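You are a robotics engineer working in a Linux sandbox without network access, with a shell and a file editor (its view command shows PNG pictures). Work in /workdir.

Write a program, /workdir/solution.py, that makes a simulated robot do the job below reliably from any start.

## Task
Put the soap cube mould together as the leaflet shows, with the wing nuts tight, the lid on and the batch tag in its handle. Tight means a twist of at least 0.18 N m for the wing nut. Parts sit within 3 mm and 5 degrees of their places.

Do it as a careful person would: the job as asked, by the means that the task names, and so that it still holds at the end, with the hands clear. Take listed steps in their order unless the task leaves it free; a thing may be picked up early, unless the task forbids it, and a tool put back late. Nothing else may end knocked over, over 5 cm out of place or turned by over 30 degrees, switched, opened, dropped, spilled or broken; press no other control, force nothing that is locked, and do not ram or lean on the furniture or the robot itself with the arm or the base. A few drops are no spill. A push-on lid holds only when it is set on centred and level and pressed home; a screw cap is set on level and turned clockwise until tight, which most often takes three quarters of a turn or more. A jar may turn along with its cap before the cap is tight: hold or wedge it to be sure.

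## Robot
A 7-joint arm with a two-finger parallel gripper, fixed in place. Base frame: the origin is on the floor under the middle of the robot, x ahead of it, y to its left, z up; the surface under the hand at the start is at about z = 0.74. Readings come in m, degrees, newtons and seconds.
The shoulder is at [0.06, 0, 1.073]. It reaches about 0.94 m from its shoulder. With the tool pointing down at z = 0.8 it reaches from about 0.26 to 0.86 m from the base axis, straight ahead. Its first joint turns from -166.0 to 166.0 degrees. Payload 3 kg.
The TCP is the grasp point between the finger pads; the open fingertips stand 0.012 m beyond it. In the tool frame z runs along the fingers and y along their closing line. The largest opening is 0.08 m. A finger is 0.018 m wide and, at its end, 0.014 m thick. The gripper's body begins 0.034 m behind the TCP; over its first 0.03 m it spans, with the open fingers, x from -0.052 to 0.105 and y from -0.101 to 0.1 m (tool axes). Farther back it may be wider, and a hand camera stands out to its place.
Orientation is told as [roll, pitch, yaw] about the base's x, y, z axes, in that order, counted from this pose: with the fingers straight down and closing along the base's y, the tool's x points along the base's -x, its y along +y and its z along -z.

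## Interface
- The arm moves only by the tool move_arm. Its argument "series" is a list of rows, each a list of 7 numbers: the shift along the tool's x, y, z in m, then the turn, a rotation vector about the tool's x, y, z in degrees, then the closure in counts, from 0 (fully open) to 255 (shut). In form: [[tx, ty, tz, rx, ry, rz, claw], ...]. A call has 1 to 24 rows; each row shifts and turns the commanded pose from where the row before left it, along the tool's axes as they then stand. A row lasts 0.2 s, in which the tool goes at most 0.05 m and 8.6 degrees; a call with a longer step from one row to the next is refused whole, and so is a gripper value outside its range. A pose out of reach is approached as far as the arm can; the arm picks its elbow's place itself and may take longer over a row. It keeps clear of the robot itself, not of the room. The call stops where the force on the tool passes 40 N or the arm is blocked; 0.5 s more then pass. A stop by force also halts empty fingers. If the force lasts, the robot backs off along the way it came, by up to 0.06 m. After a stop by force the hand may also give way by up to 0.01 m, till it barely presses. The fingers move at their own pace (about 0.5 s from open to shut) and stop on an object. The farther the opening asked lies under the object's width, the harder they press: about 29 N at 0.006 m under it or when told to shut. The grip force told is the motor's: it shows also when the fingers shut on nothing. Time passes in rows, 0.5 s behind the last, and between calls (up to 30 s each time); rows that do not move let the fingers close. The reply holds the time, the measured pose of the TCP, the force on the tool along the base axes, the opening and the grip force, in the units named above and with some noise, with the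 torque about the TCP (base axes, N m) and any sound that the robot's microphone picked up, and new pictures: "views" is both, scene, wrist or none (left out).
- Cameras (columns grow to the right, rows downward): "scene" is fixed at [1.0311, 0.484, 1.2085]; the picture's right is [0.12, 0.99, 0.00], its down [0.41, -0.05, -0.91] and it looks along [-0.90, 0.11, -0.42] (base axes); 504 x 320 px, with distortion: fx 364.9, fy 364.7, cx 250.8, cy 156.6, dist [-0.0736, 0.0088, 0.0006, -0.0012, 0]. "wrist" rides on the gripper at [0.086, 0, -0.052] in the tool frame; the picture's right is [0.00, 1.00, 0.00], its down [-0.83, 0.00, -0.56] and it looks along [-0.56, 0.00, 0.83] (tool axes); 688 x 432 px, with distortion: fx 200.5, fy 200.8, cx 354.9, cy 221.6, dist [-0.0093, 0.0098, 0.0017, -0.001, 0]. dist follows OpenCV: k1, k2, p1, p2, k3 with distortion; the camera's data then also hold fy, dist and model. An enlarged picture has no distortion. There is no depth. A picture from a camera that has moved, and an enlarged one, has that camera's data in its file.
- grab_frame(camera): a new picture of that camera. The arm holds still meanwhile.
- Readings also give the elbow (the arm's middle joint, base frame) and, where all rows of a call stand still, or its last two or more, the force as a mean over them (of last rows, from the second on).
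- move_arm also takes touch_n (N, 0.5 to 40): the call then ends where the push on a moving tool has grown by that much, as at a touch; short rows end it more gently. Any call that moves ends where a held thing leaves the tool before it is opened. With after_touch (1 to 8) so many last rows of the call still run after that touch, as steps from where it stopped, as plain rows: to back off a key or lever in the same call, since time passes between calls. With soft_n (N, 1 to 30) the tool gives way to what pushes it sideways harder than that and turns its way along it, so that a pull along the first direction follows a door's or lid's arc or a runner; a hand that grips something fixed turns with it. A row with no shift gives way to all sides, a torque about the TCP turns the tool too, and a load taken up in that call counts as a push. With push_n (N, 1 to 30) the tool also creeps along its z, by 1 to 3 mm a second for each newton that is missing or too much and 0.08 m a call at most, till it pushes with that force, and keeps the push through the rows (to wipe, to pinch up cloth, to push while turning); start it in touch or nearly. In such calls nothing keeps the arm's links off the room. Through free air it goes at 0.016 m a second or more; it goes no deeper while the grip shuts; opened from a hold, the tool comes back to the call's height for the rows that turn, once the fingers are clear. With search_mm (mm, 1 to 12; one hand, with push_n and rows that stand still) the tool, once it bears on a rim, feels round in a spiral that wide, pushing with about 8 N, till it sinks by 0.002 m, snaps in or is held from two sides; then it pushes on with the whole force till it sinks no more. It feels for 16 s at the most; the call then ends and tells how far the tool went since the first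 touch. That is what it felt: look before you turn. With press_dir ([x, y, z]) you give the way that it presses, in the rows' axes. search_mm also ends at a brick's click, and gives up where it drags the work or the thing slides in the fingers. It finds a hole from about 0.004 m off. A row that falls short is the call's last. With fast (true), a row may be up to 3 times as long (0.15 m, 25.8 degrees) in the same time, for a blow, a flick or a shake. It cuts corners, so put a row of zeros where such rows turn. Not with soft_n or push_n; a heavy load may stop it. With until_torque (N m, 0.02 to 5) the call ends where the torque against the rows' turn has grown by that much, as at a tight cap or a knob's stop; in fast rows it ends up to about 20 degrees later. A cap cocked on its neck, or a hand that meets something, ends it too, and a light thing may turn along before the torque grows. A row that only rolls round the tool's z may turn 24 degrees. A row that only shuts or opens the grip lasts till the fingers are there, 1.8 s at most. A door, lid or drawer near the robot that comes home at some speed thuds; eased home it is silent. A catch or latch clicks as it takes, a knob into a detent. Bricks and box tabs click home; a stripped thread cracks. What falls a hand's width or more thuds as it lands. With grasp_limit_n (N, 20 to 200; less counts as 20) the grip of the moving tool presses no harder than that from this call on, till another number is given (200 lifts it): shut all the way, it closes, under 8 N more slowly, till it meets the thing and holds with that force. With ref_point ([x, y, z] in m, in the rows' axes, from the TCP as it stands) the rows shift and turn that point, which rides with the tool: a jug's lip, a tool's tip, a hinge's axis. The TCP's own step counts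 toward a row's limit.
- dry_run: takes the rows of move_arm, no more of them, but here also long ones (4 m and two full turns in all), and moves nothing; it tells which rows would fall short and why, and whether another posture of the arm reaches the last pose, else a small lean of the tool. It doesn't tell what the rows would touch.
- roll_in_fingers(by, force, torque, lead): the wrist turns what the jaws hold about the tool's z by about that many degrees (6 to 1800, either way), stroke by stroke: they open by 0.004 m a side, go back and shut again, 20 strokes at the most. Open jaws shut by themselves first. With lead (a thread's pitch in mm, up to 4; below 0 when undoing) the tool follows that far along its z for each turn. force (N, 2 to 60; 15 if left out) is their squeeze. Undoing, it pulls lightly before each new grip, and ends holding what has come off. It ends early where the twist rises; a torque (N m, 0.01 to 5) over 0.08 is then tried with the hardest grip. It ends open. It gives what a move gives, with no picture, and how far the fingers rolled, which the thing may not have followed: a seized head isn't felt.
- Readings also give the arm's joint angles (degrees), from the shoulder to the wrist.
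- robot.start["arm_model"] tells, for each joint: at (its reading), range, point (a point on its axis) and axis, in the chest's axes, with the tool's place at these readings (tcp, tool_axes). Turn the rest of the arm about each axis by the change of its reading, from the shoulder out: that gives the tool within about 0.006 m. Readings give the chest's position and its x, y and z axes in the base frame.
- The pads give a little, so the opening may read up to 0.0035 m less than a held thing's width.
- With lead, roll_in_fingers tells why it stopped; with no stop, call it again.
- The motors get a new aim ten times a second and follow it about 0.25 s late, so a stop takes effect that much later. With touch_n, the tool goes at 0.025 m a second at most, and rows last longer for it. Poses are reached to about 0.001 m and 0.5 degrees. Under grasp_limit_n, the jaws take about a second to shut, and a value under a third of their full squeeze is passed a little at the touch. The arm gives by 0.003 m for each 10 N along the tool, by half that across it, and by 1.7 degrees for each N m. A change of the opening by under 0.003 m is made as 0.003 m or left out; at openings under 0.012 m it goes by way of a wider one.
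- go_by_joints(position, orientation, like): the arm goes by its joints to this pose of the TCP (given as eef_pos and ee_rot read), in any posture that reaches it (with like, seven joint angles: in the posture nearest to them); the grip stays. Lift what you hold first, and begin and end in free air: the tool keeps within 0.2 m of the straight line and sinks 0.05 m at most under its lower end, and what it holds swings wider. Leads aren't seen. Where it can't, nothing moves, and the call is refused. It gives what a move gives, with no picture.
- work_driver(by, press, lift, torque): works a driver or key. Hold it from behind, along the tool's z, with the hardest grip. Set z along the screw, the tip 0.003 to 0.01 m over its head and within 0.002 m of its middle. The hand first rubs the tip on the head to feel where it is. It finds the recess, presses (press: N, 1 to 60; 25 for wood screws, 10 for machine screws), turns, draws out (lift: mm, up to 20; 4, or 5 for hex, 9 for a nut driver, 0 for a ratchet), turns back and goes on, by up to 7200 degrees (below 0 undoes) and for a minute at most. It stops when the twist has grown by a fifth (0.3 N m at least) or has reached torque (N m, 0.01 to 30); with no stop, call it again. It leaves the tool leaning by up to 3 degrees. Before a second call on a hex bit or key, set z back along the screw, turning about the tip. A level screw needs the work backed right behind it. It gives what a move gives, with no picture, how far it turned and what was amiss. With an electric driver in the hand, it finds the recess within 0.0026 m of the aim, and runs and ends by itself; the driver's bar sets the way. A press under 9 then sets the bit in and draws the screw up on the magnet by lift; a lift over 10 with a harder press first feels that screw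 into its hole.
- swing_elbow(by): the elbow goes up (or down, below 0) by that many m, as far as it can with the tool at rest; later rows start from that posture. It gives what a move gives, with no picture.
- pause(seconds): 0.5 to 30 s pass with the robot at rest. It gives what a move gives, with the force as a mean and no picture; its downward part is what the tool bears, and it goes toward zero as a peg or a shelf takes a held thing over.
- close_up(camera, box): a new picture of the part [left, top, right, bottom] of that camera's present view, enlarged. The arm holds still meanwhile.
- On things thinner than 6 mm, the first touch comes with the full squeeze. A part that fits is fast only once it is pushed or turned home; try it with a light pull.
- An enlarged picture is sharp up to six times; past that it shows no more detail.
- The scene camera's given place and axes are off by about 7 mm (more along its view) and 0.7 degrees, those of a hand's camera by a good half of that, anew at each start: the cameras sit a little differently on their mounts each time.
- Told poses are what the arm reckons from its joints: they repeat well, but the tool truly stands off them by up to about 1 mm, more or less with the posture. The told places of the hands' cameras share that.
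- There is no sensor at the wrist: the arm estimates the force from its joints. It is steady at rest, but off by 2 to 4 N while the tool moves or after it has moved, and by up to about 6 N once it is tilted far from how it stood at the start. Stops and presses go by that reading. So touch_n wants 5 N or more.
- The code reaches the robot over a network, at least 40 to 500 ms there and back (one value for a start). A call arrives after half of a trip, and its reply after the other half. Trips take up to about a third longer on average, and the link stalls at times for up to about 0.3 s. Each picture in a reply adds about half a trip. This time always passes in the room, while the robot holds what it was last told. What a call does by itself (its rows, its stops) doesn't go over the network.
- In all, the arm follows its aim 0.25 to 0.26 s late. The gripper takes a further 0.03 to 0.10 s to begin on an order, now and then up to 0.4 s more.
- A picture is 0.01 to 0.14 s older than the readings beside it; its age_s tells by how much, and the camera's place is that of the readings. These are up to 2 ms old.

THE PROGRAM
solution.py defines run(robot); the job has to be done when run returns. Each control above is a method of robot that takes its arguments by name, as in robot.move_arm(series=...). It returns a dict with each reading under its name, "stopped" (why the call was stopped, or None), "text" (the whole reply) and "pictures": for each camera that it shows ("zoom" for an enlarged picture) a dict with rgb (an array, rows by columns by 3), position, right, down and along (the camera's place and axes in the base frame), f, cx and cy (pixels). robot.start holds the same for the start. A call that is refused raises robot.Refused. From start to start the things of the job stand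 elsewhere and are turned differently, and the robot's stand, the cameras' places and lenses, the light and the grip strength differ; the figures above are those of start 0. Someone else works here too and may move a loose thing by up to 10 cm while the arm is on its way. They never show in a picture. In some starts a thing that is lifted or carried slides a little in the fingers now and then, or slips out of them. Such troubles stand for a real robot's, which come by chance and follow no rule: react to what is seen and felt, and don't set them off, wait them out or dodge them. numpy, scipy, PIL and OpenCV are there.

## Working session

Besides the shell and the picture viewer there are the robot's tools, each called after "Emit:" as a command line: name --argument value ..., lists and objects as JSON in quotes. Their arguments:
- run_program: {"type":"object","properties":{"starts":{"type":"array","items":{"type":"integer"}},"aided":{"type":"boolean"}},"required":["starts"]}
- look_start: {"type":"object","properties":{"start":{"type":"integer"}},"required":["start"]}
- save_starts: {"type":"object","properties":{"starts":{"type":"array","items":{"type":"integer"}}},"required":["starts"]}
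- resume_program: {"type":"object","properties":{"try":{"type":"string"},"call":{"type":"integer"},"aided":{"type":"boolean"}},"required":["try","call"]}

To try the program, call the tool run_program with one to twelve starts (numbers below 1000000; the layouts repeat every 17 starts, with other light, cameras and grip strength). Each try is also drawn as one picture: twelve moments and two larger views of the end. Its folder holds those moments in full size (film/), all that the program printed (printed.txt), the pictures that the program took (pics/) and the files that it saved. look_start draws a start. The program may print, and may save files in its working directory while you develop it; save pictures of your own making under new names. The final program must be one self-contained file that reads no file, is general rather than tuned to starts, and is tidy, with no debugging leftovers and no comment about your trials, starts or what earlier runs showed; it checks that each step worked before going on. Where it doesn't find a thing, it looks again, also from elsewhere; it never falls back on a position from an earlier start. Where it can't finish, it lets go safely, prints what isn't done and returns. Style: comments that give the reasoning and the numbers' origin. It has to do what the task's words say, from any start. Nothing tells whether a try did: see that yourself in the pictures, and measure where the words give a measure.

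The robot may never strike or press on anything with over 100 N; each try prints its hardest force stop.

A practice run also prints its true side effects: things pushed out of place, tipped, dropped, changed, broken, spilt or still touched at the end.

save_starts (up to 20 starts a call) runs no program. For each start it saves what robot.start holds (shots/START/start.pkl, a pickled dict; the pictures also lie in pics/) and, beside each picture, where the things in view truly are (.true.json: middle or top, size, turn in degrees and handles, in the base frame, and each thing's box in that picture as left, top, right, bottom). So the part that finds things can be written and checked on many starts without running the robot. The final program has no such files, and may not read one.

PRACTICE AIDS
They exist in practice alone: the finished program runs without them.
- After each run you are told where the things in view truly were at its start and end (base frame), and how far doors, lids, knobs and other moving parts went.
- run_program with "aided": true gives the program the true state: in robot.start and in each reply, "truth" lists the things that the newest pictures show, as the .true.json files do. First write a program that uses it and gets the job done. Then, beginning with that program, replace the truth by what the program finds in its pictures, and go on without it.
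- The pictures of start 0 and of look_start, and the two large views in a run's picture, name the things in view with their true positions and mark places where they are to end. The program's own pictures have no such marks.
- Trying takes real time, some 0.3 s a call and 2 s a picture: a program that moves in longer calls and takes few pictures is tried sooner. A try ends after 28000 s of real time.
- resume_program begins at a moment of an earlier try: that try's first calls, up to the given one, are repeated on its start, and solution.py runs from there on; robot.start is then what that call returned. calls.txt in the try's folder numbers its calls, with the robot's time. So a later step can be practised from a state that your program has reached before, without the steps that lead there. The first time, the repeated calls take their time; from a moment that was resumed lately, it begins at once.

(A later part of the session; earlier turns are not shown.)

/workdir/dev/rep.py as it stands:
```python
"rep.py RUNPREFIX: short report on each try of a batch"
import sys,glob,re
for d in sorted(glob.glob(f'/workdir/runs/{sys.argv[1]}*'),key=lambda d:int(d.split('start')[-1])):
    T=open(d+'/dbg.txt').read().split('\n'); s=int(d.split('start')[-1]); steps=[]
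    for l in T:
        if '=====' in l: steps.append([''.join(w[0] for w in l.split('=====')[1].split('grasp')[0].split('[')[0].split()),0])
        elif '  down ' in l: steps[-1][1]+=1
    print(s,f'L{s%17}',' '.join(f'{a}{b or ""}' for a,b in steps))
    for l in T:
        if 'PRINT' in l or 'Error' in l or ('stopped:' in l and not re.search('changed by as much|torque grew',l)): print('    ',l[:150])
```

Emit:
run_program --starts '[85,86,87,88,89,90,91,92,93,94,95,96]'

```text
start 85: the program ran to its end; ended at 843 s after 576 calls; force stops 0; side effects: none; picture: runs/051_start85/film.png
truly, at the start (base frame, m): cube mould base middle [0.165, 0.67, 0.793], turned 0.0 degrees; long mould wall middle [-0.115, 0.565, 0.774], turned 0.0 degrees; short mould wall middle [0.52, 0.605, 0.774], turned -90.0 degrees; long divider middle [0.46, 0.75, 0.771], turned 0.0 degrees; clamp bar middle [0.165, 0.535, 0.762], turned 90.0 degrees; long mould wall middle [-0.115, 0.51, 0.774], turned 180.0 degrees; short mould wall middle [0.565, 0.605, 0.774], turned 90.0 degrees; long divider middle [0.46, 0.708, 0.771], turned 0.0 degrees; clamp bar middle [0.165, 0.473, 0.762], turned 90.0 degrees; short divider middle [0.35, 0.605, 0.771], turned 90.0 degrees; short divider middle [0.391, 0.605, 0.771], turned 90.0 degrees; short divider middle [0.432, 0.605, 0.771], turned 90.0 degrees; short divider middle [0.473, 0.605, 0.771], turned 90.0 degrees; mould lid middle [-0.167, 0.719, 0.767], turned 18.0 degrees; batch tag middle [0.535, 0.49, 0.774], turned 0.0 degrees; wing nut middle [0.452, 0.469, 0.758], turned 166.0 degrees
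truly, at the end (base frame, m): cube mould base middle [0.165, 0.67, 0.793], turned 0.0 degrees; long mould wall middle [0.164, 0.74, 0.794], turned 0.0 degrees; short mould wall middle [0.271, 0.671, 0.794], turned -90.0 degrees; long divider middle [0.164, 0.65, 0.791], turned 0.0 degrees; clamp bar middle [0.29, 0.67, 0.824], turned 0.0 degrees; long mould wall middle [0.165, 0.6, 0.794], turned -180.0 degrees; short mould wall middle [0.059, 0.671, 0.794], turned 90.0 degrees; long divider middle [0.164, 0.691, 0.791], turned 0.0 degrees; clamp bar middle [0.061, 0.65, 0.832], turned -34.0 degrees; short divider middle [0.104, 0.67, 0.791], turned -90.0 degrees; short divider middle [0.144, 0.671, 0.791], turned 90.0 degrees; short divider middle [0.184, 0.67, 0.791], turned 90.0 degrees; short divider middle [0.225, 0.671, 0.791], turned 90.0 degrees; mould lid middle [-0.167, 0.719, 0.767], turned 18.0 degrees; batch tag middle [0.535, 0.49, 0.774], turned 0.0 degrees; wing nut middle [0.452, 0.469, 0.758], turned 166.0 degrees
the fingers missed the clamp bar; looking again
the clamp bar is not where it was; looking again
the fingers missed the clamp bar; looking again
the arm was stopped on its way: the held thing left the tool; the commanded pose is now the measured one; looking again
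no grasp on the clamp bar is within reach; looking again
no clamp bar was found; looking again
no grasp on the clamp bar is within reach; looking again
Stopped: no grasp on the clamp bar is within reach. Not done: clamp bar, wing nut, wing nut, wing nut, wing nut, lid, batch tag.
real s 1333 cpu 193

start 86: the program ran to its end; ended at 1584 s after 899 calls; force stops 0; side effects: none; picture: runs/051_start86/film.png
truly, at the start (base frame, m): cube mould base middle [0.16, 0.622, 0.793], turned 0.0 degrees; long mould wall middle [-0.158, 0.519, 0.774], turned -3.0 degrees; short mould wall middle [0.515, 0.557, 0.774], turned -90.0 degrees; long divider middle [0.455, 0.702, 0.771], turned 0.0 degrees; clamp bar middle [0.16, 0.487, 0.762], turned 90.0 degrees; long mould wall middle [-0.097, 0.415, 0.774], turned -8.0 degrees; short mould wall middle [0.56, 0.558, 0.774], turned 90.0 degrees; long divider middle [0.455, 0.66, 0.771], turned 0.0 degrees; clamp bar middle [0.16, 0.425, 0.762], turned 90.0 degrees; short divider middle [0.345, 0.557, 0.771], turned 90.0 degrees; short divider middle [0.386, 0.557, 0.771], turned 90.0 degrees; short divider middle [0.427, 0.557, 0.771], turned 90.0 degrees; short divider middle [0.468, 0.557, 0.771], turned 90.0 degrees; mould lid middle [-0.13, 0.685, 0.767], turned -8.0 degrees; batch tag middle [0.53, 0.443, 0.774], turned 0.0 degrees; wing nut middle [0.347, 0.442, 0.758], turned -175.0 degrees
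truly, at the end (base frame, m): cube mould base middle [0.16, 0.623, 0.793], turned 0.0 degrees; long mould wall middle [0.16, 0.693, 0.794], turned 0.0 degrees; short mould wall middle [0.266, 0.624, 0.794], turned -90.0 degrees; long divider middle [0.16, 0.603, 0.791], turned 0.0 degrees; clamp bar middle [0.285, 0.623, 0.824], turned -180.0 degrees; long mould wall middle [0.16, 0.553, 0.794], turned -180.0 degrees; short mould wall middle [0.054, 0.623, 0.794], turned 90.0 degrees; long divider middle [0.16, 0.644, 0.791], turned 0.0 degrees; clamp bar middle [0.035, 0.623, 0.824], turned 180.0 degrees; short divider middle [0.099, 0.623, 0.791], turned -90.0 degrees; short divider middle [0.139, 0.623, 0.791], turned 90.0 degrees; short divider middle [0.18, 0.623, 0.791], turned 90.0 degrees; short divider middle [0.221, 0.623, 0.791], turned 90.0 degrees; mould lid middle [0.161, 0.623, 0.832], turned 0.0 degrees; batch tag middle [0.16, 0.623, 0.861], turned 0.0 degrees; wing nut middle [0.284, 0.693, 0.838], turned -41.0 degrees
a wing nut is not where it was; looking again
real s 2696 cpu 240

start 87: the program ran to its end; ended at 1906 s after 1051 calls; force stops 0; side effects: none; picture: runs/051_start87/film.png
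truly, at the start (base frame, m): cube mould base middle [0.185, 0.721, 0.793], turned -1.0 degrees; long mould wall middle [-0.098, 0.623, 0.774], turned -1.0 degrees; short mould wall middle [0.538, 0.647, 0.774], turned -91.0 degrees; long divider middle [0.482, 0.793, 0.771], turned -1.0 degrees; clamp bar middle [0.182, 0.586, 0.762], turned 89.0 degrees; long mould wall middle [-0.143, 0.581, 0.774], turned 1.0 degrees; short mould wall middle [0.583, 0.646, 0.774], turned 89.0 degrees; long divider middle [0.481, 0.751, 0.771], turned -1.0 degrees; clamp bar middle [0.18, 0.524, 0.762], turned 89.0 degrees; short divider middle [0.368, 0.651, 0.771], turned 89.0 degrees; short divider middle [0.409, 0.65, 0.771], turned 89.0 degrees; short divider middle [0.45, 0.649, 0.771], turned 89.0 degrees; short divider middle [0.491, 0.648, 0.771], turned 89.0 degrees; mould lid middle [-0.099, 0.748, 0.767], turned -1.0 degrees; batch tag middle [0.55, 0.531, 0.774], turned -1.0 degrees; wing nut middle [0.471, 0.488, 0.758], turned -170.0 degrees
truly, at the end (base frame, m): cube mould base middle [0.185, 0.715, 0.793], turned -2.0 degrees; long mould wall middle [0.187, 0.785, 0.794], turned -2.0 degrees; short mould wall middle [0.29, 0.713, 0.794], turned -92.0 degrees; long divider middle [0.184, 0.695, 0.791], turned -2.0 degrees; clamp bar middle [0.31, 0.711, 0.824], turned 178.0 degrees; long mould wall middle [0.182, 0.645, 0.794], turned 178.0 degrees; short mould wall middle [0.078, 0.72, 0.794], turned 88.0 degrees; long divider middle [0.185, 0.736, 0.791], turned -2.0 degrees; clamp bar middle [0.061, 0.719, 0.824], turned 178.0 degrees; short divider middle [0.124, 0.719, 0.791], turned 88.0 degrees; short divider middle [0.164, 0.717, 0.791], turned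 88.0 degrees; short divider middle [0.205, 0.716, 0.791], turned 88.0 degrees; short divider middle [0.246, 0.714, 0.791], turned 88.0 degrees; mould lid middle [0.185, 0.715, 0.832], turned -2.0 degrees; batch tag middle [0.184, 0.715, 0.861], turned -2.0 degrees; wing nut middle [0.312, 0.78, 0.838], turned -147.0 degrees
the arm was stopped on its way: stopped in row 4: the held thing left the tool; the commanded pose is now the measured one; looking again
the short divider is not where it was; looking again
the clamp bar is not where it was; looking again
the arm was stopped on its way: stopped in row 6: the held thing left the tool; the commanded pose is now the measured one; looking again
real s 2993 cpu 294

start 88: the program ran to its end; ended at 1825 s after 1045 calls; force stops 0; side effects: none; picture: runs/051_start88/film.png
truly, at the start (base frame, m): cube mould base middle [0.116, 0.678, 0.793], turned -1.0 degrees; long mould wall middle [-0.166, 0.579, 0.774], turned -1.0 degrees; short mould wall middle [0.469, 0.605, 0.774], turned -91.0 degrees; long divider middle [0.413, 0.752, 0.771], turned -1.0 degrees; clamp bar middle [0.113, 0.543, 0.762], turned 89.0 degrees; long mould wall middle [-0.21, 0.469, 0.774], turned 171.0 degrees; short mould wall middle [0.515, 0.604, 0.774], turned 89.0 degrees; long divider middle [0.412, 0.71, 0.771], turned -1.0 degrees; clamp bar middle [0.112, 0.481, 0.762], turned 89.0 degrees; short divider middle [0.299, 0.609, 0.771], turned 89.0 degrees; short divider middle [0.34, 0.608, 0.771], turned 89.0 degrees; short divider middle [0.381, 0.607, 0.771], turned 89.0 degrees; short divider middle [0.422, 0.606, 0.771], turned 89.0 degrees; mould lid middle [-0.188, 0.718, 0.767], turned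 -179.0 degrees; batch tag middle [0.482, 0.49, 0.774], turned -1.0 degrees; wing nut middle [0.247, 0.5, 0.758], turned 89.0 degrees
truly, at the end (base frame, m): cube mould base middle [0.116, 0.678, 0.793], turned -1.0 degrees; long mould wall middle [0.117, 0.748, 0.794], turned -1.0 degrees; short mould wall middle [0.221, 0.677, 0.794], turned -91.0 degrees; long divider middle [0.115, 0.658, 0.791], turned -1.0 degrees; clamp bar middle [0.24, 0.676, 0.824], turned 179.0 degrees; long mould wall middle [0.114, 0.608, 0.794], turned 179.0 degrees; short mould wall middle [0.009, 0.681, 0.794], turned 89.0 degrees; long divider middle [0.116, 0.699, 0.791], turned -1.0 degrees; clamp bar middle [-0.008, 0.68, 0.824], turned 179.0 degrees; short divider middle [0.054, 0.68, 0.791], turned -91.0 degrees; short divider middle [0.095, 0.68, 0.791], turned 89.0 degrees; short divider middle [0.136, 0.679, 0.791], turned 89.0 degrees; short divider middle [0.176, 0.678, 0.791], turned 89.0 degrees; mould lid middle [0.116, 0.678, 0.832], turned 179.0 degrees; batch tag middle [0.116, 0.679, 0.861], turned -1.0 degrees; wing nut middle [-0.01, 0.611, 0.838], turned -174.0 degrees
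the arm was stopped on its way: stopped in row 6: the held thing left the tool; the commanded pose is now the measured one; looking again
a wing nut is not where it was; looking again
real s 2959 cpu 316

start 89: the program ran to its end; ended at 1547 s after 876 calls; force stops 0; side effects: none; picture: runs/051_start89/film.png
truly, at the start (base frame, m): cube mould base middle [0.118, 0.616, 0.793], turned -1.0 degrees; long mould wall middle [-0.164, 0.516, 0.774], turned -1.0 degrees; short mould wall middle [0.472, 0.544, 0.774], turned -91.0 degrees; long divider middle [0.415, 0.69, 0.771], turned -1.0 degrees; clamp bar middle [0.116, 0.481, 0.762], turned 89.0 degrees; long mould wall middle [-0.26, 0.462, 0.774], turned 176.0 degrees; short mould wall middle [0.517, 0.543, 0.774], turned 89.0 degrees; long divider middle [0.414, 0.648, 0.771], turned -1.0 degrees; clamp bar middle [0.114, 0.419, 0.762], turned 89.0 degrees; short divider middle [0.302, 0.547, 0.771], turned 89.0 degrees; short divider middle [0.343, 0.546, 0.771], turned 89.0 degrees; short divider middle [0.384, 0.546, 0.771], turned 89.0 degrees; short divider middle [0.425, 0.545, 0.771], turned 89.0 degrees; mould lid middle [-0.259, 0.663, 0.767], turned 10.0 degrees; batch tag middle [0.485, 0.428, 0.774], turned -1.0 degrees; wing nut middle [0.235, 0.385, 0.758], turned -34.0 degrees
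truly, at the end (base frame, m): cube mould base middle [0.119, 0.616, 0.793], turned -2.0 degrees; long mould wall middle [0.12, 0.687, 0.794], turned -2.0 degrees; short mould wall middle [0.224, 0.615, 0.794], turned -91.0 degrees; long divider middle [0.118, 0.597, 0.791], turned -2.0 degrees; clamp bar middle [0.243, 0.612, 0.824], turned 178.0 degrees; long mould wall middle [0.117, 0.547, 0.794], turned 178.0 degrees; short mould wall middle [0.013, 0.62, 0.794], turned 89.0 degrees; long divider middle [0.119, 0.638, 0.791], turned -2.0 degrees; clamp bar middle [-0.006, 0.62, 0.824], turned 178.0 degrees; short divider middle [0.057, 0.619, 0.791], turned -91.0 degrees; short divider middle [0.099, 0.618, 0.791], turned 89.0 degrees; short divider middle [0.139, 0.617, 0.791], turned 88.0 degrees; short divider middle [0.179, 0.615, 0.791], turned 88.0 degrees; mould lid middle [0.119, 0.616, 0.832], turned -2.0 degrees; batch tag middle [0.119, 0.617, 0.861], turned -2.0 degrees; wing nut middle [-0.008, 0.55, 0.838], turned 124.0 degrees
a wing nut is not where it was; looking again
real s 2554 cpu 229

start 90: the program ran to its end; ended at 1879 s after 928 calls; force stops 0; side effects: none; picture: runs/051_start90/film.png
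truly, at the start (base frame, m): cube mould base middle [0.142, 0.619, 0.793], turned 1.0 degrees; long mould wall middle [-0.189, 0.524, 0.774], turned 0.0 degrees; short mould wall middle [0.498, 0.56, 0.774], turned -89.0 degrees; long divider middle [0.436, 0.704, 0.771], turned 1.0 degrees; clamp bar middle [0.145, 0.484, 0.762], turned 91.0 degrees; long mould wall middle [-0.135, 0.454, 0.774], turned -179.0 degrees; short mould wall middle [0.544, 0.561, 0.774], turned 91.0 degrees; long divider middle [0.437, 0.662, 0.771], turned 1.0 degrees; clamp bar middle [0.146, 0.422, 0.762], turned 91.0 degrees; short divider middle [0.328, 0.557, 0.771], turned 91.0 degrees; short divider middle [0.369, 0.558, 0.771], turned 91.0 degrees; short divider middle [0.41, 0.559, 0.771], turned 91.0 degrees; short divider middle [0.451, 0.559, 0.771], turned 91.0 degrees; mould lid middle [-0.143, 0.634, 0.767], turned 1.0 degrees; batch tag middle [0.515, 0.446, 0.774], turned 1.0 degrees; wing nut middle [0.438, 0.376, 0.747], turned 168.0 degrees
truly, at the end (base frame, m): cube mould base middle [0.143, 0.619, 0.793], turned 1.0 degrees; long mould wall middle [0.141, 0.689, 0.794], turned 1.0 degrees; short mould wall middle [0.247, 0.622, 0.794], turned -89.0 degrees; long divider middle [0.142, 0.598, 0.791], turned 1.0 degrees; clamp bar middle [0.267, 0.621, 0.824], turned -179.0 degrees; long mould wall middle [0.143, 0.548, 0.794], turned -179.0 degrees; short mould wall middle [0.036, 0.617, 0.794], turned 91.0 degrees; long divider middle [0.142, 0.639, 0.791], turned 1.0 degrees; clamp bar middle [0.019, 0.616, 0.824], turned -179.0 degrees; short divider middle [0.081, 0.617, 0.791], turned -89.0 degrees; short divider middle [0.121, 0.619, 0.791], turned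 91.0 degrees; short divider middle [0.163, 0.619, 0.791], turned 91.0 degrees; short divider middle [0.203, 0.62, 0.791], turned 91.0 degrees; mould lid middle [0.143, 0.618, 0.832], turned 1.0 degrees; batch tag middle [0.143, 0.619, 0.861], turned 1.0 degrees; wing nut middle [0.017, 0.686, 0.838], turned -6.0 degrees
real s 2920 cpu 243

start 91: the program ran to its end; ended at 499 s after 323 calls; force stops 0; side effects: none; picture: runs/051_start91/film.png
truly, at the start (base frame, m): cube mould base middle [0.165, 0.72, 0.793], turned 0.0 degrees; long mould wall middle [-0.212, 0.617, 0.774], turned 171.0 degrees; short mould wall middle [0.52, 0.655, 0.774], turned -90.0 degrees; long divider middle [0.46, 0.8, 0.771], turned 0.0 degrees; clamp bar middle [0.165, 0.585, 0.762], turned 90.0 degrees; long mould wall middle [-0.082, 0.55, 0.774], turned -5.0 degrees; short mould wall middle [0.565, 0.655, 0.774], turned 90.0 degrees; long divider middle [0.46, 0.758, 0.771], turned 0.0 degrees; clamp bar middle [0.165, 0.523, 0.762], turned 90.0 degrees; short divider middle [0.35, 0.655, 0.771], turned 90.0 degrees; short divider middle [0.391, 0.655, 0.771], turned 90.0 degrees; short divider middle [0.432, 0.655, 0.771], turned 90.0 degrees; short divider middle [0.473, 0.655, 0.771], turned 90.0 degrees; mould lid middle [-0.118, 0.748, 0.767], turned 176.0 degrees; batch tag middle [0.535, 0.54, 0.774], turned 0.0 degrees; wing nut middle [0.289, 0.57, 0.758], turned 23.0 degrees
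truly, at the end (base frame, m): cube mould base middle [0.165, 0.72, 0.793], turned 0.0 degrees; long mould wall middle [0.165, 0.65, 0.794], turned 180.0 degrees; short mould wall middle [0.272, 0.721, 0.794], turned -90.0 degrees; long divider middle [0.46, 0.8, 0.771], turned 0.0 degrees; clamp bar middle [0.165, 0.524, 0.772], turned 90.0 degrees; long mould wall middle [0.166, 0.79, 0.794], turned 0.0 degrees; short mould wall middle [0.06, 0.721, 0.794], turned 90.0 degrees; long divider middle [0.461, 0.74, 0.768], turned 0.0 degrees; clamp bar middle [0.165, 0.523, 0.762], turned 90.0 degrees; short divider middle [0.35, 0.655, 0.771], turned 90.0 degrees; short divider middle [0.391, 0.654, 0.772], turned 90.0 degrees; short divider middle [0.432, 0.654, 0.771], turned 90.0 degrees; short divider middle [0.473, 0.654, 0.771], turned 90.0 degrees; mould lid middle [-0.118, 0.748, 0.767], turned 176.0 degrees; batch tag middle [0.535, 0.54, 0.774], turned 0.0 degrees; wing nut middle [0.289, 0.57, 0.758], turned 23.0 degrees
the arm was stopped on its way: stopped in row 5: the held thing left the tool; the commanded pose is now the measured one; looking again
no grasp on the clamp bar is within reach; looking again
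the arm was stopped on its way: stopped in row 5: the held thing left the tool; the commanded pose is now the measured one; looking again
no grasp on the long divider is within reach; looking again
no grasp on the long divider is within reach; looking again
no grasp on the long divider is within reach; looking again
Stopped: no grasp on the long divider is within reach. Not done: long divider, long divider, short divider, short divider, short divider, short divider, clamp bar, clamp bar, wing nut, wing nut, wing nut, wing nut, lid, batch tag.
real s 734 cpu 166

start 92: the program ran to its end; ended at 715 s after 456 calls; force stops 0; side effects: none; picture: runs/051_start92/film.png
truly, at the start (base frame, m): cube mould base middle [0.145, 0.729, 0.793], turned -2.0 degrees; long mould wall middle [-0.139, 0.635, 0.774], turned -2.0 degrees; short mould wall middle [0.497, 0.65, 0.774], turned -92.0 degrees; long divider middle [0.443, 0.797, 0.771], turned -2.0 degrees; clamp bar middle [0.139, 0.594, 0.762], turned 88.0 degrees; long mould wall middle [-0.141, 0.58, 0.774], turned 178.0 degrees; short mould wall middle [0.542, 0.648, 0.774], turned 88.0 degrees; long divider middle [0.441, 0.755, 0.771], turned -2.0 degrees; clamp bar middle [0.137, 0.532, 0.762], turned 88.0 degrees; short divider middle [0.327, 0.657, 0.771], turned 88.0 degrees; short divider middle [0.368, 0.655, 0.771], turned 88.0 degrees; short divider middle [0.409, 0.653, 0.771], turned 88.0 degrees; short divider middle [0.45, 0.652, 0.771], turned 88.0 degrees; mould lid middle [-0.18, 0.781, 0.767], turned -94.0 degrees; batch tag middle [0.507, 0.534, 0.774], turned -2.0 degrees; wing nut middle [0.287, 0.494, 0.758], turned 55.0 degrees
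truly, at the end (base frame, m): cube mould base middle [0.145, 0.734, 0.793], turned -1.0 degrees; long mould wall middle [0.146, 0.804, 0.794], turned -1.0 degrees; short mould wall middle [0.251, 0.732, 0.794], turned -92.0 degrees; long divider middle [0.144, 0.714, 0.791], turned -1.0 degrees; clamp bar middle [0.263, 0.732, 0.835], turned -6.0 degrees; long mould wall middle [0.143, 0.663, 0.794], turned 179.0 degrees; short mould wall middle [0.039, 0.736, 0.794], turned 89.0 degrees; long divider middle [0.145, 0.755, 0.791], turned -1.0 degrees; clamp bar middle [0.136, 0.529, 0.762], turned 88.0 degrees; short divider middle [0.084, 0.736, 0.791], turned -91.0 degrees; short divider middle [0.124, 0.734, 0.791], turned -91.0 degrees; short divider middle [0.165, 0.735, 0.791], turned 89.0 degrees; short divider middle [0.206, 0.733, 0.791], turned 89.0 degrees; mould lid middle [-0.18, 0.78, 0.767], turned -94.0 degrees; batch tag middle [0.506, 0.529, 0.774], turned -3.0 degrees; wing nut middle [0.286, 0.491, 0.758], turned 55.0 degrees
the arm was stopped on its way: the held thing left the tool; the commanded pose is now the measured one; looking again
the clamp bar is not where it was; looking again
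no grasp on the clamp bar is within reach; looking again
no grasp on the clamp bar is within reach; looking again
Stopped: the clamp bar is not where it was. Not done: clamp bar, clamp bar, wing nut, wing nut, wing nut, wing nut, lid, batch tag.
real s 1182 cpu 102

start 93: the program ran to its end; ended at 2915 s after 1426 calls; force stops 0; side effects: none; picture: runs/051_start93/film.png
truly, at the start (base frame, m): cube mould base middle [0.099, 0.706, 0.793], turned 0.0 degrees; long mould wall middle [-0.18, 0.6, 0.774], turned 0.0 degrees; short mould wall middle [0.454, 0.642, 0.774], turned -90.0 degrees; long divider middle [0.394, 0.787, 0.771], turned 0.0 degrees; clamp bar middle [0.1, 0.571, 0.762], turned 90.0 degrees; long mould wall middle [-0.137, 0.505, 0.774], turned -179.0 degrees; short mould wall middle [0.5, 0.642, 0.774], turned 90.0 degrees; long divider middle [0.394, 0.745, 0.771], turned 0.0 degrees; clamp bar middle [0.1, 0.509, 0.762], turned 90.0 degrees; short divider middle [0.285, 0.642, 0.771], turned 90.0 degrees; short divider middle [0.326, 0.642, 0.771], turned 90.0 degrees; short divider middle [0.367, 0.642, 0.771], turned 90.0 degrees; short divider middle [0.408, 0.642, 0.771], turned 90.0 degrees; mould lid middle [-0.183, 0.752, 0.767], turned 90.0 degrees; batch tag middle [0.47, 0.527, 0.774], turned 0.0 degrees; wing nut middle [0.237, 0.586, 0.758], turned 98.0 degrees
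truly, at the end (base frame, m): cube mould base middle [0.1, 0.706, 0.793], turned 0.0 degrees; long mould wall middle [0.1, 0.776, 0.794], turned 0.0 degrees; short mould wall middle [0.206, 0.707, 0.794], turned -90.0 degrees; long divider middle [0.1, 0.686, 0.791], turned 0.0 degrees; clamp bar middle [0.225, 0.706, 0.824], turned -180.0 degrees; long mould wall middle [0.1, 0.636, 0.794], turned -180.0 degrees; short mould wall middle [-0.006, 0.706, 0.794], turned 90.0 degrees; long divider middle [0.1, 0.727, 0.791], turned 0.0 degrees; clamp bar middle [-0.024, 0.705, 0.824], turned -180.0 degrees; short divider middle [0.039, 0.706, 0.791], turned 90.0 degrees; short divider middle [0.08, 0.707, 0.791], turned -90.0 degrees; short divider middle [0.119, 0.707, 0.791], turned 90.0 degrees; short divider middle [0.16, 0.707, 0.791], turned 90.0 degrees; mould lid middle [-0.183, 0.752, 0.767], turned 90.0 degrees; batch tag middle [0.47, 0.527, 0.774], turned 0.0 degrees; wing nut middle [-0.024, 0.636, 0.838], turned -3.0 degrees
the arm was stopped on its way: stopped in row 5: the held thing left the tool; the commanded pose is now the measured one; looking again
the clamp bar is not where it was; looking again
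the clamp bar is not where it was; looking again
a wing nut has come off its stud; looking again
the fingers missed the wing nut; looking again
the fingers missed the wing nut; looking again
the arm was stopped on its way: a row fell short; looking again
the arm was stopped on its way: a row fell short; looking again
the arm was stopped on its way: a row fell short; looking again
Stopped: the arm was stopped on its way: a row fell short. Not done: wing nut, wing nut, lid, batch tag.
real s 4130 cpu 1056

start 94: the program ran to its end; ended at 1663 s after 981 calls; force stops 0; side effects: none; picture: runs/051_start94/film.png
truly, at the start (base frame, m): cube mould base middle [0.411, 0.601, 0.793], turned -45.0 degrees; long mould wall middle [0.139, 0.724, 0.774], turned -45.0 degrees; short mould wall middle [0.617, 0.304, 0.774], turned -135.0 degrees; long divider middle [0.677, 0.449, 0.771], turned -45.0 degrees; clamp bar middle [0.316, 0.505, 0.762], turned 45.0 degrees; long mould wall middle [0.1, 0.685, 0.774], turned 135.0 degrees; short mould wall middle [0.649, 0.272, 0.774], turned 45.0 degrees; long divider middle [0.647, 0.419, 0.771], turned -45.0 degrees; clamp bar middle [0.272, 0.461, 0.762], turned 45.0 degrees; short divider middle [0.496, 0.424, 0.771], turned 45.0 degrees; short divider middle [0.525, 0.395, 0.771], turned 45.0 degrees; short divider middle [0.554, 0.366, 0.771], turned 45.0 degrees; short divider middle [0.583, 0.337, 0.771], turned 45.0 degrees; mould lid middle [0.237, 0.827, 0.767], turned -47.0 degrees; batch tag middle [0.546, 0.212, 0.774], turned -45.0 degrees; wing nut middle [0.165, 0.527, 0.758], turned -106.0 degrees
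truly, at the end (base frame, m): cube mould base middle [0.411, 0.601, 0.793], turned -45.0 degrees; long mould wall middle [0.46, 0.651, 0.794], turned -45.0 degrees; short mould wall middle [0.486, 0.527, 0.794], turned -135.0 degrees; long divider middle [0.397, 0.587, 0.791], turned -45.0 degrees; clamp bar middle [0.5, 0.514, 0.824], turned 135.0 degrees; long mould wall middle [0.362, 0.551, 0.794], turned 135.0 degrees; short mould wall middle [0.336, 0.675, 0.794], turned 45.0 degrees; long divider middle [0.425, 0.616, 0.791], turned -45.0 degrees; clamp bar middle [0.322, 0.688, 0.824], turned -45.0 degrees; short divider middle [0.368, 0.644, 0.791], turned 45.0 degrees; short divider middle [0.397, 0.616, 0.791], turned 45.0 degrees; short divider middle [0.425, 0.587, 0.791], turned 45.0 degrees; short divider middle [0.454, 0.559, 0.791], turned 45.0 degrees; mould lid middle [0.411, 0.602, 0.832], turned -45.0 degrees; batch tag middle [0.412, 0.601, 0.861], turned -45.0 degrees; wing nut middle [0.548, 0.564, 0.838], turned -57.0 degrees
the arm was stopped on its way: stopped in row 5: the held thing left the tool; the commanded pose is now the measured one; looking again
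the long divider is not where it was; looking again
the arm was stopped on its way: stopped in row 5: the held thing left the tool; the commanded pose is now the measured one; looking again
real s 2772 cpu 284

start 95: the program ran to its end; ended at 659 s after 354 calls; force stops 0; side effects: none; picture: runs/051_start95/film.png
truly, at the start (base frame, m): cube mould base middle [0.155, 0.721, 0.793], turned 0.0 degrees; long mould wall middle [-0.125, 0.615, 0.774], turned 0.0 degrees; short mould wall middle [0.51, 0.657, 0.774], turned -90.0 degrees; long divider middle [0.449, 0.802, 0.771], turned 0.0 degrees; clamp bar middle [0.155, 0.586, 0.762], turned 90.0 degrees; long mould wall middle [-0.161, 0.526, 0.774], turned 24.0 degrees; short mould wall middle [0.555, 0.658, 0.774], turned 90.0 degrees; long divider middle [0.449, 0.76, 0.771], turned 0.0 degrees; clamp bar middle [0.155, 0.524, 0.762], turned 90.0 degrees; short divider middle [0.34, 0.657, 0.771], turned 90.0 degrees; short divider middle [0.381, 0.657, 0.771], turned 90.0 degrees; short divider middle [0.422, 0.657, 0.771], turned 90.0 degrees; short divider middle [0.463, 0.657, 0.771], turned 90.0 degrees; mould lid middle [-0.187, 0.769, 0.767], turned 107.0 degrees; batch tag middle [0.525, 0.542, 0.774], turned 0.0 degrees; wing nut middle [0.421, 0.476, 0.747], turned -7.0 degrees
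truly, at the end (base frame, m): cube mould base middle [0.154, 0.718, 0.793], turned 0.0 degrees; long mould wall middle [0.154, 0.788, 0.794], turned 0.0 degrees; short mould wall middle [0.26, 0.719, 0.794], turned -90.0 degrees; long divider middle [0.476, 0.77, 0.759], turned 0.0 degrees; clamp bar middle [0.154, 0.521, 0.772], turned 90.0 degrees; long mould wall middle [0.154, 0.648, 0.794], turned -180.0 degrees; short mould wall middle [0.048, 0.718, 0.794], turned 90.0 degrees; long divider middle [0.154, 0.74, 0.791], turned 1.0 degrees; clamp bar middle [0.154, 0.521, 0.762], turned 90.0 degrees; short divider middle [0.339, 0.653, 0.771], turned 90.0 degrees; short divider middle [0.38, 0.653, 0.771], turned 90.0 degrees; short divider middle [0.421, 0.653, 0.771], turned 90.0 degrees; short divider middle [0.462, 0.653, 0.771], turned 90.0 degrees; mould lid middle [-0.186, 0.768, 0.767], turned 107.0 degrees; batch tag middle [0.524, 0.536, 0.774], turned 0.0 degrees; wing nut middle [0.421, 0.476, 0.747], turned -7.0 degrees
the arm was stopped on its way: stopped in row 1: the held thing left the tool; the commanded pose is now the measured one; looking again
the long divider is not where it was; looking again
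the long divider is not seen in the hand; looking again
no long divider was found; looking again
Stopped: no long divider was found. Not done: long divider, short divider, short divider, short divider, short divider, clamp bar, clamp bar, wing nut, wing nut, wing nut, wing nut, lid, batch tag.
real s 1013 cpu 145

start 96: the program ran to its end; ended at 1476 s after 863 calls; force stops 0; side effects: none; picture: runs/051_start96/film.png
truly, at the start (base frame, m): cube mould base middle [0.2, 0.614, 0.793], turned 0.0 degrees; long mould wall middle [-0.079, 0.507, 0.774], turned 0.0 degrees; short mould wall middle [0.555, 0.552, 0.774], turned -90.0 degrees; long divider middle [0.494, 0.697, 0.771], turned 0.0 degrees; clamp bar middle [0.201, 0.479, 0.762], turned 90.0 degrees; long mould wall middle [-0.079, 0.452, 0.774], turned -180.0 degrees; short mould wall middle [0.601, 0.553, 0.774], turned 90.0 degrees; long divider middle [0.495, 0.655, 0.771], turned 0.0 degrees; clamp bar middle [0.202, 0.417, 0.762], turned 90.0 degrees; short divider middle [0.386, 0.551, 0.771], turned 90.0 degrees; short divider middle [0.427, 0.551, 0.771], turned 90.0 degrees; short divider middle [0.468, 0.552, 0.771], turned 90.0 degrees; short divider middle [0.509, 0.552, 0.771], turned 90.0 degrees; mould lid middle [-0.112, 0.677, 0.767], turned -92.0 degrees; batch tag middle [0.572, 0.437, 0.774], turned 0.0 degrees; wing nut middle [0.337, 0.44, 0.758], turned 90.0 degrees
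truly, at the end (base frame, m): cube mould base middle [0.201, 0.614, 0.793], turned 0.0 degrees; long mould wall middle [0.2, 0.684, 0.794], turned 0.0 degrees; short mould wall middle [0.307, 0.616, 0.794], turned -90.0 degrees; long divider middle [0.201, 0.595, 0.791], turned 0.0 degrees; clamp bar middle [0.326, 0.615, 0.824], turned -180.0 degrees; long mould wall middle [0.201, 0.545, 0.794], turned -180.0 degrees; short mould wall middle [0.095, 0.615, 0.794], turned 90.0 degrees; long divider middle [0.2, 0.636, 0.791], turned 0.0 degrees; clamp bar middle [0.076, 0.613, 0.824], turned -180.0 degrees; short divider middle [0.14, 0.615, 0.791], turned -90.0 degrees; short divider middle [0.18, 0.615, 0.791], turned 90.0 degrees; short divider middle [0.221, 0.616, 0.791], turned 91.0 degrees; short divider middle [0.262, 0.616, 0.791], turned 90.0 degrees; mould lid middle [0.2, 0.614, 0.832], turned -179.0 degrees; batch tag middle [0.201, 0.615, 0.861], turned 1.0 degrees; wing nut middle [0.326, 0.545, 0.838], turned -37.0 degrees
real s 2510 cpu 225
```

```bash
cd /workdir && python3 dev/rep.py 051 | cut -c1-170; cat dev/ev.py; cat dev/t37.py
```

```text
85 L0 lw2 lw2 sw2 sw2 ld2 ld2 sd2 sd2 sd2 sd2 cb cb cb cb2 cb
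     [332|118]    stopped: stopped in row 4: the held thing left the tool; the commanded pose is  [ 0.1 -1.  -0.3] [ 0.1  -0.16  0.21] 0.0
     [332|118] PRINT the fingers missed the clamp bar; looking again
     [359|131] PRINT the clamp bar is not where it was; looking again
     [387|147] PRINT the fingers missed the clamp bar; looking again
     [388|147]    stopped: stopped in row 1: the held thing left the tool; the commanded pose is  [-0.4 -1.7  1. ] [ 0.02 -0.16  0.13] 0.0
     [449|171]    stopped: the held thing left the tool; the commanded pose is now the measured o [-2.7 -0.4 -1.7] [-0.03 -0.44  0.32] 0.0
     [449|171] PRINT the arm was stopped on its way: the held thing left the tool; the commanded pose is now the measured one; looking again
     [486|253] PRINT no grasp on the clamp bar is within reach; looking again
     [522|337] PRINT no clamp bar was found; looking again
     [558|421] PRINT no grasp on the clamp bar is within reach; looking again
     [576|461] PRINT Stopped: no grasp on the clamp bar is within reach. Not done: clamp bar, wing nut, wing nut, wing nut, wing nut, lid, batch tag.
     [576|461] PRINT real s 1333 cpu 193
86 L1 lw2 lw2 sw2 sw2 ld2 ld2 sd2 sd2 sd2 sd2 cb3 cb1 n n n n n l1 bt2
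     [732|414] PRINT a wing nut is not where it was; looking again
     [899|512] PRINT real s 2696 cpu 240
87 L2 lw2 lw3 sw2 sw sw2 ld2 ld2 sd sd2 sd2 sd2 sd2 cb cb3 cb cb1 n n n n l1 bt2
     [151|64]    stopped: stopped in row 4: the held thing left the tool; the commanded pose is  [0.7 0.2 0.5] [-0.2   0.02 -0.03] 0.0
     [151|64] PRINT the arm was stopped on its way: stopped in row 4: the held thing left the tool; the commanded pose is now the measured one; looking aga
     [259|120] PRINT the short divider is not where it was; looking again
     [390|170] PRINT the clamp bar is not where it was; looking again
     [454|199]    stopped: stopped in row 6: the held thing left the tool; the commanded pose is  [ 1.4 -0.5 -0.3] [0.   0.16 0.04] 0.0
     [454|199] PRINT the arm was stopped on its way: stopped in row 6: the held thing left the tool; the commanded pose is now the measured one; looking ag
     [1051|630] PRINT real s 2993 cpu 294
88 L3 lw2 lw2 sw2 sw2 ld2 ld2 sd2 sd2 sd2 sd2 cb1 cb2 n n n n n n l1 bt2
     [693|407]    stopped: stopped in row 6: the held thing left the tool; the commanded pose is  [-0.3 -2.7  0.4] [ 0.29  0.06 -0.03] 0.0
     [693|407] PRINT the arm was stopped on its way: stopped in row 6: the held thing left the tool; the commanded pose is now the measured one; looking ag
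     [875|566] PRINT a wing nut is not where it was; looking again
     [1045|664] PRINT real s 2959 cpu 316
89 L4 lw3 lw3 sw2 sw2 ld2 ld2 sd2 sd2 sd2 sd2 cb2 cb1 n n n n n l1 bt2
     [708|387] PRINT a wing nut is not where it was; looking again
     [876|485] PRINT real s 2554 cpu 229
90 L5 lw3 lw2 sw2 sw2 ld2 ld2 sd3 sd2 sd2 sd2 cb2 cb2 n n n n l1 bt2
     [928|528] PRINT real s 2920 cpu 243
91 L6 lw2 lw lw3 sw2 sw2 ld
     [90|44]    stopped: stopped in row 5: the held thing left the tool; the commanded pose is  [ 0.4 -2.  -0.7] [ 0.13 -0.04 -0.13] 0.0
     [90|44] PRINT the arm was stopped on its way: stopped in row 5: the held thing left the tool; the commanded pose is now the measured one; looking agai
     [112|67] PRINT no grasp on the clamp bar is within reach; looking again
     [226|122]    stopped: stopped in row 5: the held thing left the tool; the commanded pose is  [ 0.8 -2.7  1.6] [ 0.22  0.2  -0.03] 0.0
     [226|122] PRINT the arm was stopped on its way: stopped in row 5: the held thing left the tool; the commanded pose is now the measured one; looking ag
     [248|151] PRINT no grasp on the long divider is within reach; looking again
     [284|205] PRINT no grasp on the long divider is within reach; looking again
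     [302|238] PRINT no grasp on the long divider is within reach; looking again
     [323|265] PRINT Stopped: no grasp on the long divider is within reach. Not done: long divider, long divider, short divider, short divider, short divid
     [323|265] PRINT real s 734 cpu 166
92 L7 lw3 lw2 sw2 sw2 ld2 ld3 sd2 sd2 sd8 sd2 cb cb cb
     [367|140]    stopped: the held thing left the tool; the commanded pose is now the measured o [-0.1 -1.2 -0.7] [ 0.2   0.03 -0.14] 0.0
     [367|140] PRINT the arm was stopped on its way: the held thing left the tool; the commanded pose is now the measured one; looking again
     [393|160] PRINT the clamp bar is not where it was; looking again
     [412|178] PRINT no grasp on the clamp bar is within reach; looking again
     [433|195] PRINT no grasp on the clamp bar is within reach; looking again
     [455|216] PRINT Stopped: the clamp bar is not where it was. Not done: clamp bar, clamp bar, wing nut, wing nut, wing nut, wing nut, lid, batch tag.
     [456|216] PRINT real s 1182 cpu 102
93 L8 lw3 lw3 sw sw2 sw2 ld2 ld2 sd2 sd2 sd2 sd2 cb cb1 cb cb1 n n n n n n n n n
     [126|57]    stopped: stopped in row 5: the held thing left the tool; the commanded pose is  [ 0.3 -4.2  0.7] [0.42 0.01 0.04] 0.0
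     [126|57] PRINT the arm was stopped on its way: stopped in row 5: the held thing left the tool; the commanded pose is now the measured one; looking aga
     [369|147] PRINT the clamp bar is not where it was; looking again
     [414|180] PRINT the clamp bar is not where it was; looking again
     [529|325] PRINT a wing nut has come off its stud; looking again
     [763|701] PRINT the fingers missed the wing nut; looking again
     [1024|1102]    stopped: stopped in row 4: the held thing left the tool; the commanded pose is  [-0.8 -2.8 -1.9] [ 0.15 -0.02  0.14] 0.0
     [1024|1102] PRINT the fingers missed the wing nut; looking again
     [1113|1305]    stopped: a row fell short [ 0.1 -1.5 -0.5] [ 0.2  -0.08  0.15] 40.1
     [1113|1305] PRINT the arm was stopped on its way: a row fell short; looking again
     [1213|1556]    stopped: a row fell short [-1.1 -1.1 -0.5] [ 0.03 -0.11  0.23] 40.1
     [1213|1556] PRINT the arm was stopped on its way: a row fell short; looking again
     [1319|1831]    stopped: a row fell short [-0.8 -0.1  0.4] [-0.07 -0.24  0.04] 40.1
     [1319|1831] PRINT the arm was stopped on its way: a row fell short; looking again
     [1425|2106]    stopped: a row fell short [-1.2 -0.1  0.2] [-0.03 -0.18  0.06] 40.1
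     [1425|2106] PRINT Stopped: the arm was stopped on its way: a row fell short. Not done: wing nut, wing nut, lid, batch tag.
     [1426|2106] PRINT real s 4130 cpu 1056
94 L9 lw2 lw3 sw2 sw2 ld ld2 ld ld2 sd2 sd2 sd2 sd2 cb2 cb3 n n n n n l1 bt2
     [176|72]    stopped: stopped in row 5: the held thing left the tool; the commanded pose is  [ 0.7 -1.3  0.6] [ 0.24  0.09 -0.16] 0.0
     [176|72] PRINT the arm was stopped on its way: stopped in row 5: the held thing left the tool; the commanded pose is now the measured one; looking aga
     [229|108] PRINT the long divider is not where it was; looking again
     [815|491]    stopped: stopped in row 5: the held thing left the tool; the commanded pose is  [-0.5 -1.   1.1] [ 0.3  -0.19 -0.03] 0.0
     [815|491] PRINT the arm was stopped on its way: stopped in row 5: the held thing left the tool; the commanded pose is now the measured one; looking ag
     [981|589] PRINT real s 2772 cpu 284
95 L10 lw3 lw3 sw2 sw2 ld2 ld ld ld
     [208|82]    stopped: stopped in row 1: the held thing left the tool; the commanded pose is  [ 1.1 -0.9  1. ] [ 0.02  0.14 -0.03] 0.0
     [208|82] PRINT the arm was stopped on its way: stopped in row 1: the held thing left the tool; the commanded pose is now the measured one; looking aga
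     [235|105] PRINT the long divider is not where it was; looking again
     [276|144] PRINT the long divider is not seen in the hand; looking again
     [318|213] PRINT no long divider was found; looking again
     [354|281] PRINT Stopped: no long divider was found. Not done: long divider, short divider, short divider, short divider, short divider, clamp bar, cla
     [354|281] PRINT real s 1013 cpu 145
96 L11 lw3 lw3 sw2 sw2 ld2 ld2 sd2 sd2 sd2 sd2 cb2 cb1 n n n n l1 bt2
     [863|476] PRINT real s 2510 cpu 225
"ev.py RUN a b: dbg lines between calls a and b, without the routine ones"
import sys,glob,re
d=sorted(glob.glob(f'/workdir/runs/{sys.argv[1]}*'))[0]; a,b=map(int,sys.argv[2:4])
for l in open(d+'/dbg.txt'):
    m=re.match(r'\[(\d+)\|',l)
    if m and a<=int(m[1])<=b and not re.search(r'changed by as much|torque grew| free | pull | turned |in hand|  mould \[|spots|  down | at nut|on stud',l) or (m and a<=int(m[1])<=b and len(sys.argv)>4):
        print(re.sub(r' +',' ',re.sub(r'np.float64|the commanded pose is( now the measured one)?|the arm was stopped on its way|; looking again','',l.strip()))[:150])
import glob,re,numpy as np
for d in sorted(glob.glob('/workdir/runs/043*')+glob.glob('/workdir/runs/030*')+glob.glob('/workdir/runs/024*')):
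    out=[]; cur=None; n=0; call=None
    for l in open(d+'/dbg.txt'):
        if '=====' in l: cur=''.join(w[0] for w in l.split('=====')[1].split('grasp')[0].split('[')[0].split()); call=None
        if 'lifted' in l: call='armed'; n+=1; best=None
        m=re.match(r'\[(\d+)\|\d+\]   mould \[.*\] ([\d.]+) \| part \[(.*)\] ([\d.]+)',l)
        if m and call:
            if call=='armed': call=m[1]
            if m[1]==call:
                v=np.array(m[3].split(),float)
                if best is None or float(m[4])>best[0]+.03: best=(float(m[4]),v,m[2])
                continue
        if call and call!='armed' and best:
            v=best[1]
            if np.abs(v[[0,2]]).max()>1.6 or abs(v[4])>1.5: out.append(f'{cur}@{call}({v[0]:.0f},{v[2]:.0f},{v[4]:.0f}deg s{best[0]})')
            if cur=='l': out.append(f'[lid {best[2]}]')
            call=None
        if 'left the tool' in l and re.search(r' 0\.0$',l.strip()): out.append(f'DROP:{cur}@{l[1:l.index("|")]}')
    print(d.split('/')[-1],n,*out)
```

```bash
cd /workdir && sed -i "s#for d in sorted(glob.glob('/workdir/runs/043\*')+glob.glob('/workdir/runs/030\*')+glob.glob('/workdir/runs/024\*')):#import sys\nfor d in sorted(x for a in sys.argv[1:] for x in glob.glob(f'/workdir/runs/{a}*')):#" dev/t37.py && python3 dev/t37.py 043 051 | sed 's/\[lid [0-9.]*\]//' | cut -c1-420
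```

```text
043_start68 20 
043_start69 22 lw@94(-0,4,0deg s0.87) ld@207(0,2,3deg s0.8) sd@261(0,0,-4deg s0.87) cb@374(0,3,0deg s0.87) DROP:n@537 DROP:n@642 l@1023(0,2,0deg s0.73)  DROP:l@1028
043_start70 22 ld@213(1,0,-6deg s0.79)
043_start73 22 lw@67(-0,6,0deg s0.9) DROP:n@1098
043_start74 23  [lid 0.56] [lid 0.56] [lid 0.57]
043_start75 22 DROP:None@48 DROP:None@79 lw@160(1,5,-0deg s0.91) sw@214(-1,4,3deg s0.84) ld@268(-1,3,-9deg s0.69) sd@326(3,9,-7deg s0.87) cb@429(0,4,-0deg s0.92) DROP:l@864  bt@928(1,4,0deg s0.93)
043_start76 27 
043_start79 20 ld@202(2,0,0deg s0.84) 
043_start80 22 
043_start81 24 ld@180(-4,11,-0deg s0.89) DROP:n@535 
043_start82 0
043_start84 28 ld@187(-0,-0,3deg s0.87) DROP:n@462 DROP:n@897 DROP:n@1083
051_start85 15 sd@229(1,1,-8deg s0.9) DROP:cb@332 DROP:cb@388 DROP:cb@449
051_start86 20 cb@369(-0,4,0deg s0.88) 
051_start87 24 DROP:sw@151 ld@242(2,3,1deg s0.82) sd@346(2,-1,0deg s0.88) DROP:cb@454 
051_start88 25 lw@67(0,2,0deg s0.88) DROP:n@693 
051_start89 19 sw@160(0,5,-0deg s0.84) sd@241(1,8,-3deg s0.87) sd@268(1,1,-4deg s0.87) cb@376(1,4,-0deg s0.9)  bt@863(1,2,-0deg s0.91)
051_start90 22 sd@321(-0,2,0deg s0.88) 
051_start91 7 DROP:lw@90 DROP:ld@226
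051_start92 12 ld@207(1,3,-9deg s0.66) sd@238(-2,12,6deg s0.89) sd@265(1,0,-4deg s0.91) DROP:cb@367
051_start93 22 DROP:sw@126 sd@271(2,5,-12deg s0.88) sd@325(0,5,-0deg s0.9) cb@402(0,3,0deg s0.89) n@513(0,-2,3deg s0.61) DROP:n@1024
051_start94 22 sw@126(0,4,-0deg s0.86) DROP:ld@176 sd@343(-0,2,-0deg s0.88) n@712(2,-0,-0deg s0.6) DROP:n@815  bt@968(-0,2,0deg s0.94)
051_start95 8 DROP:ld@208 ld@268(4,-6,-5deg s0.39)
051_start96 20 
```

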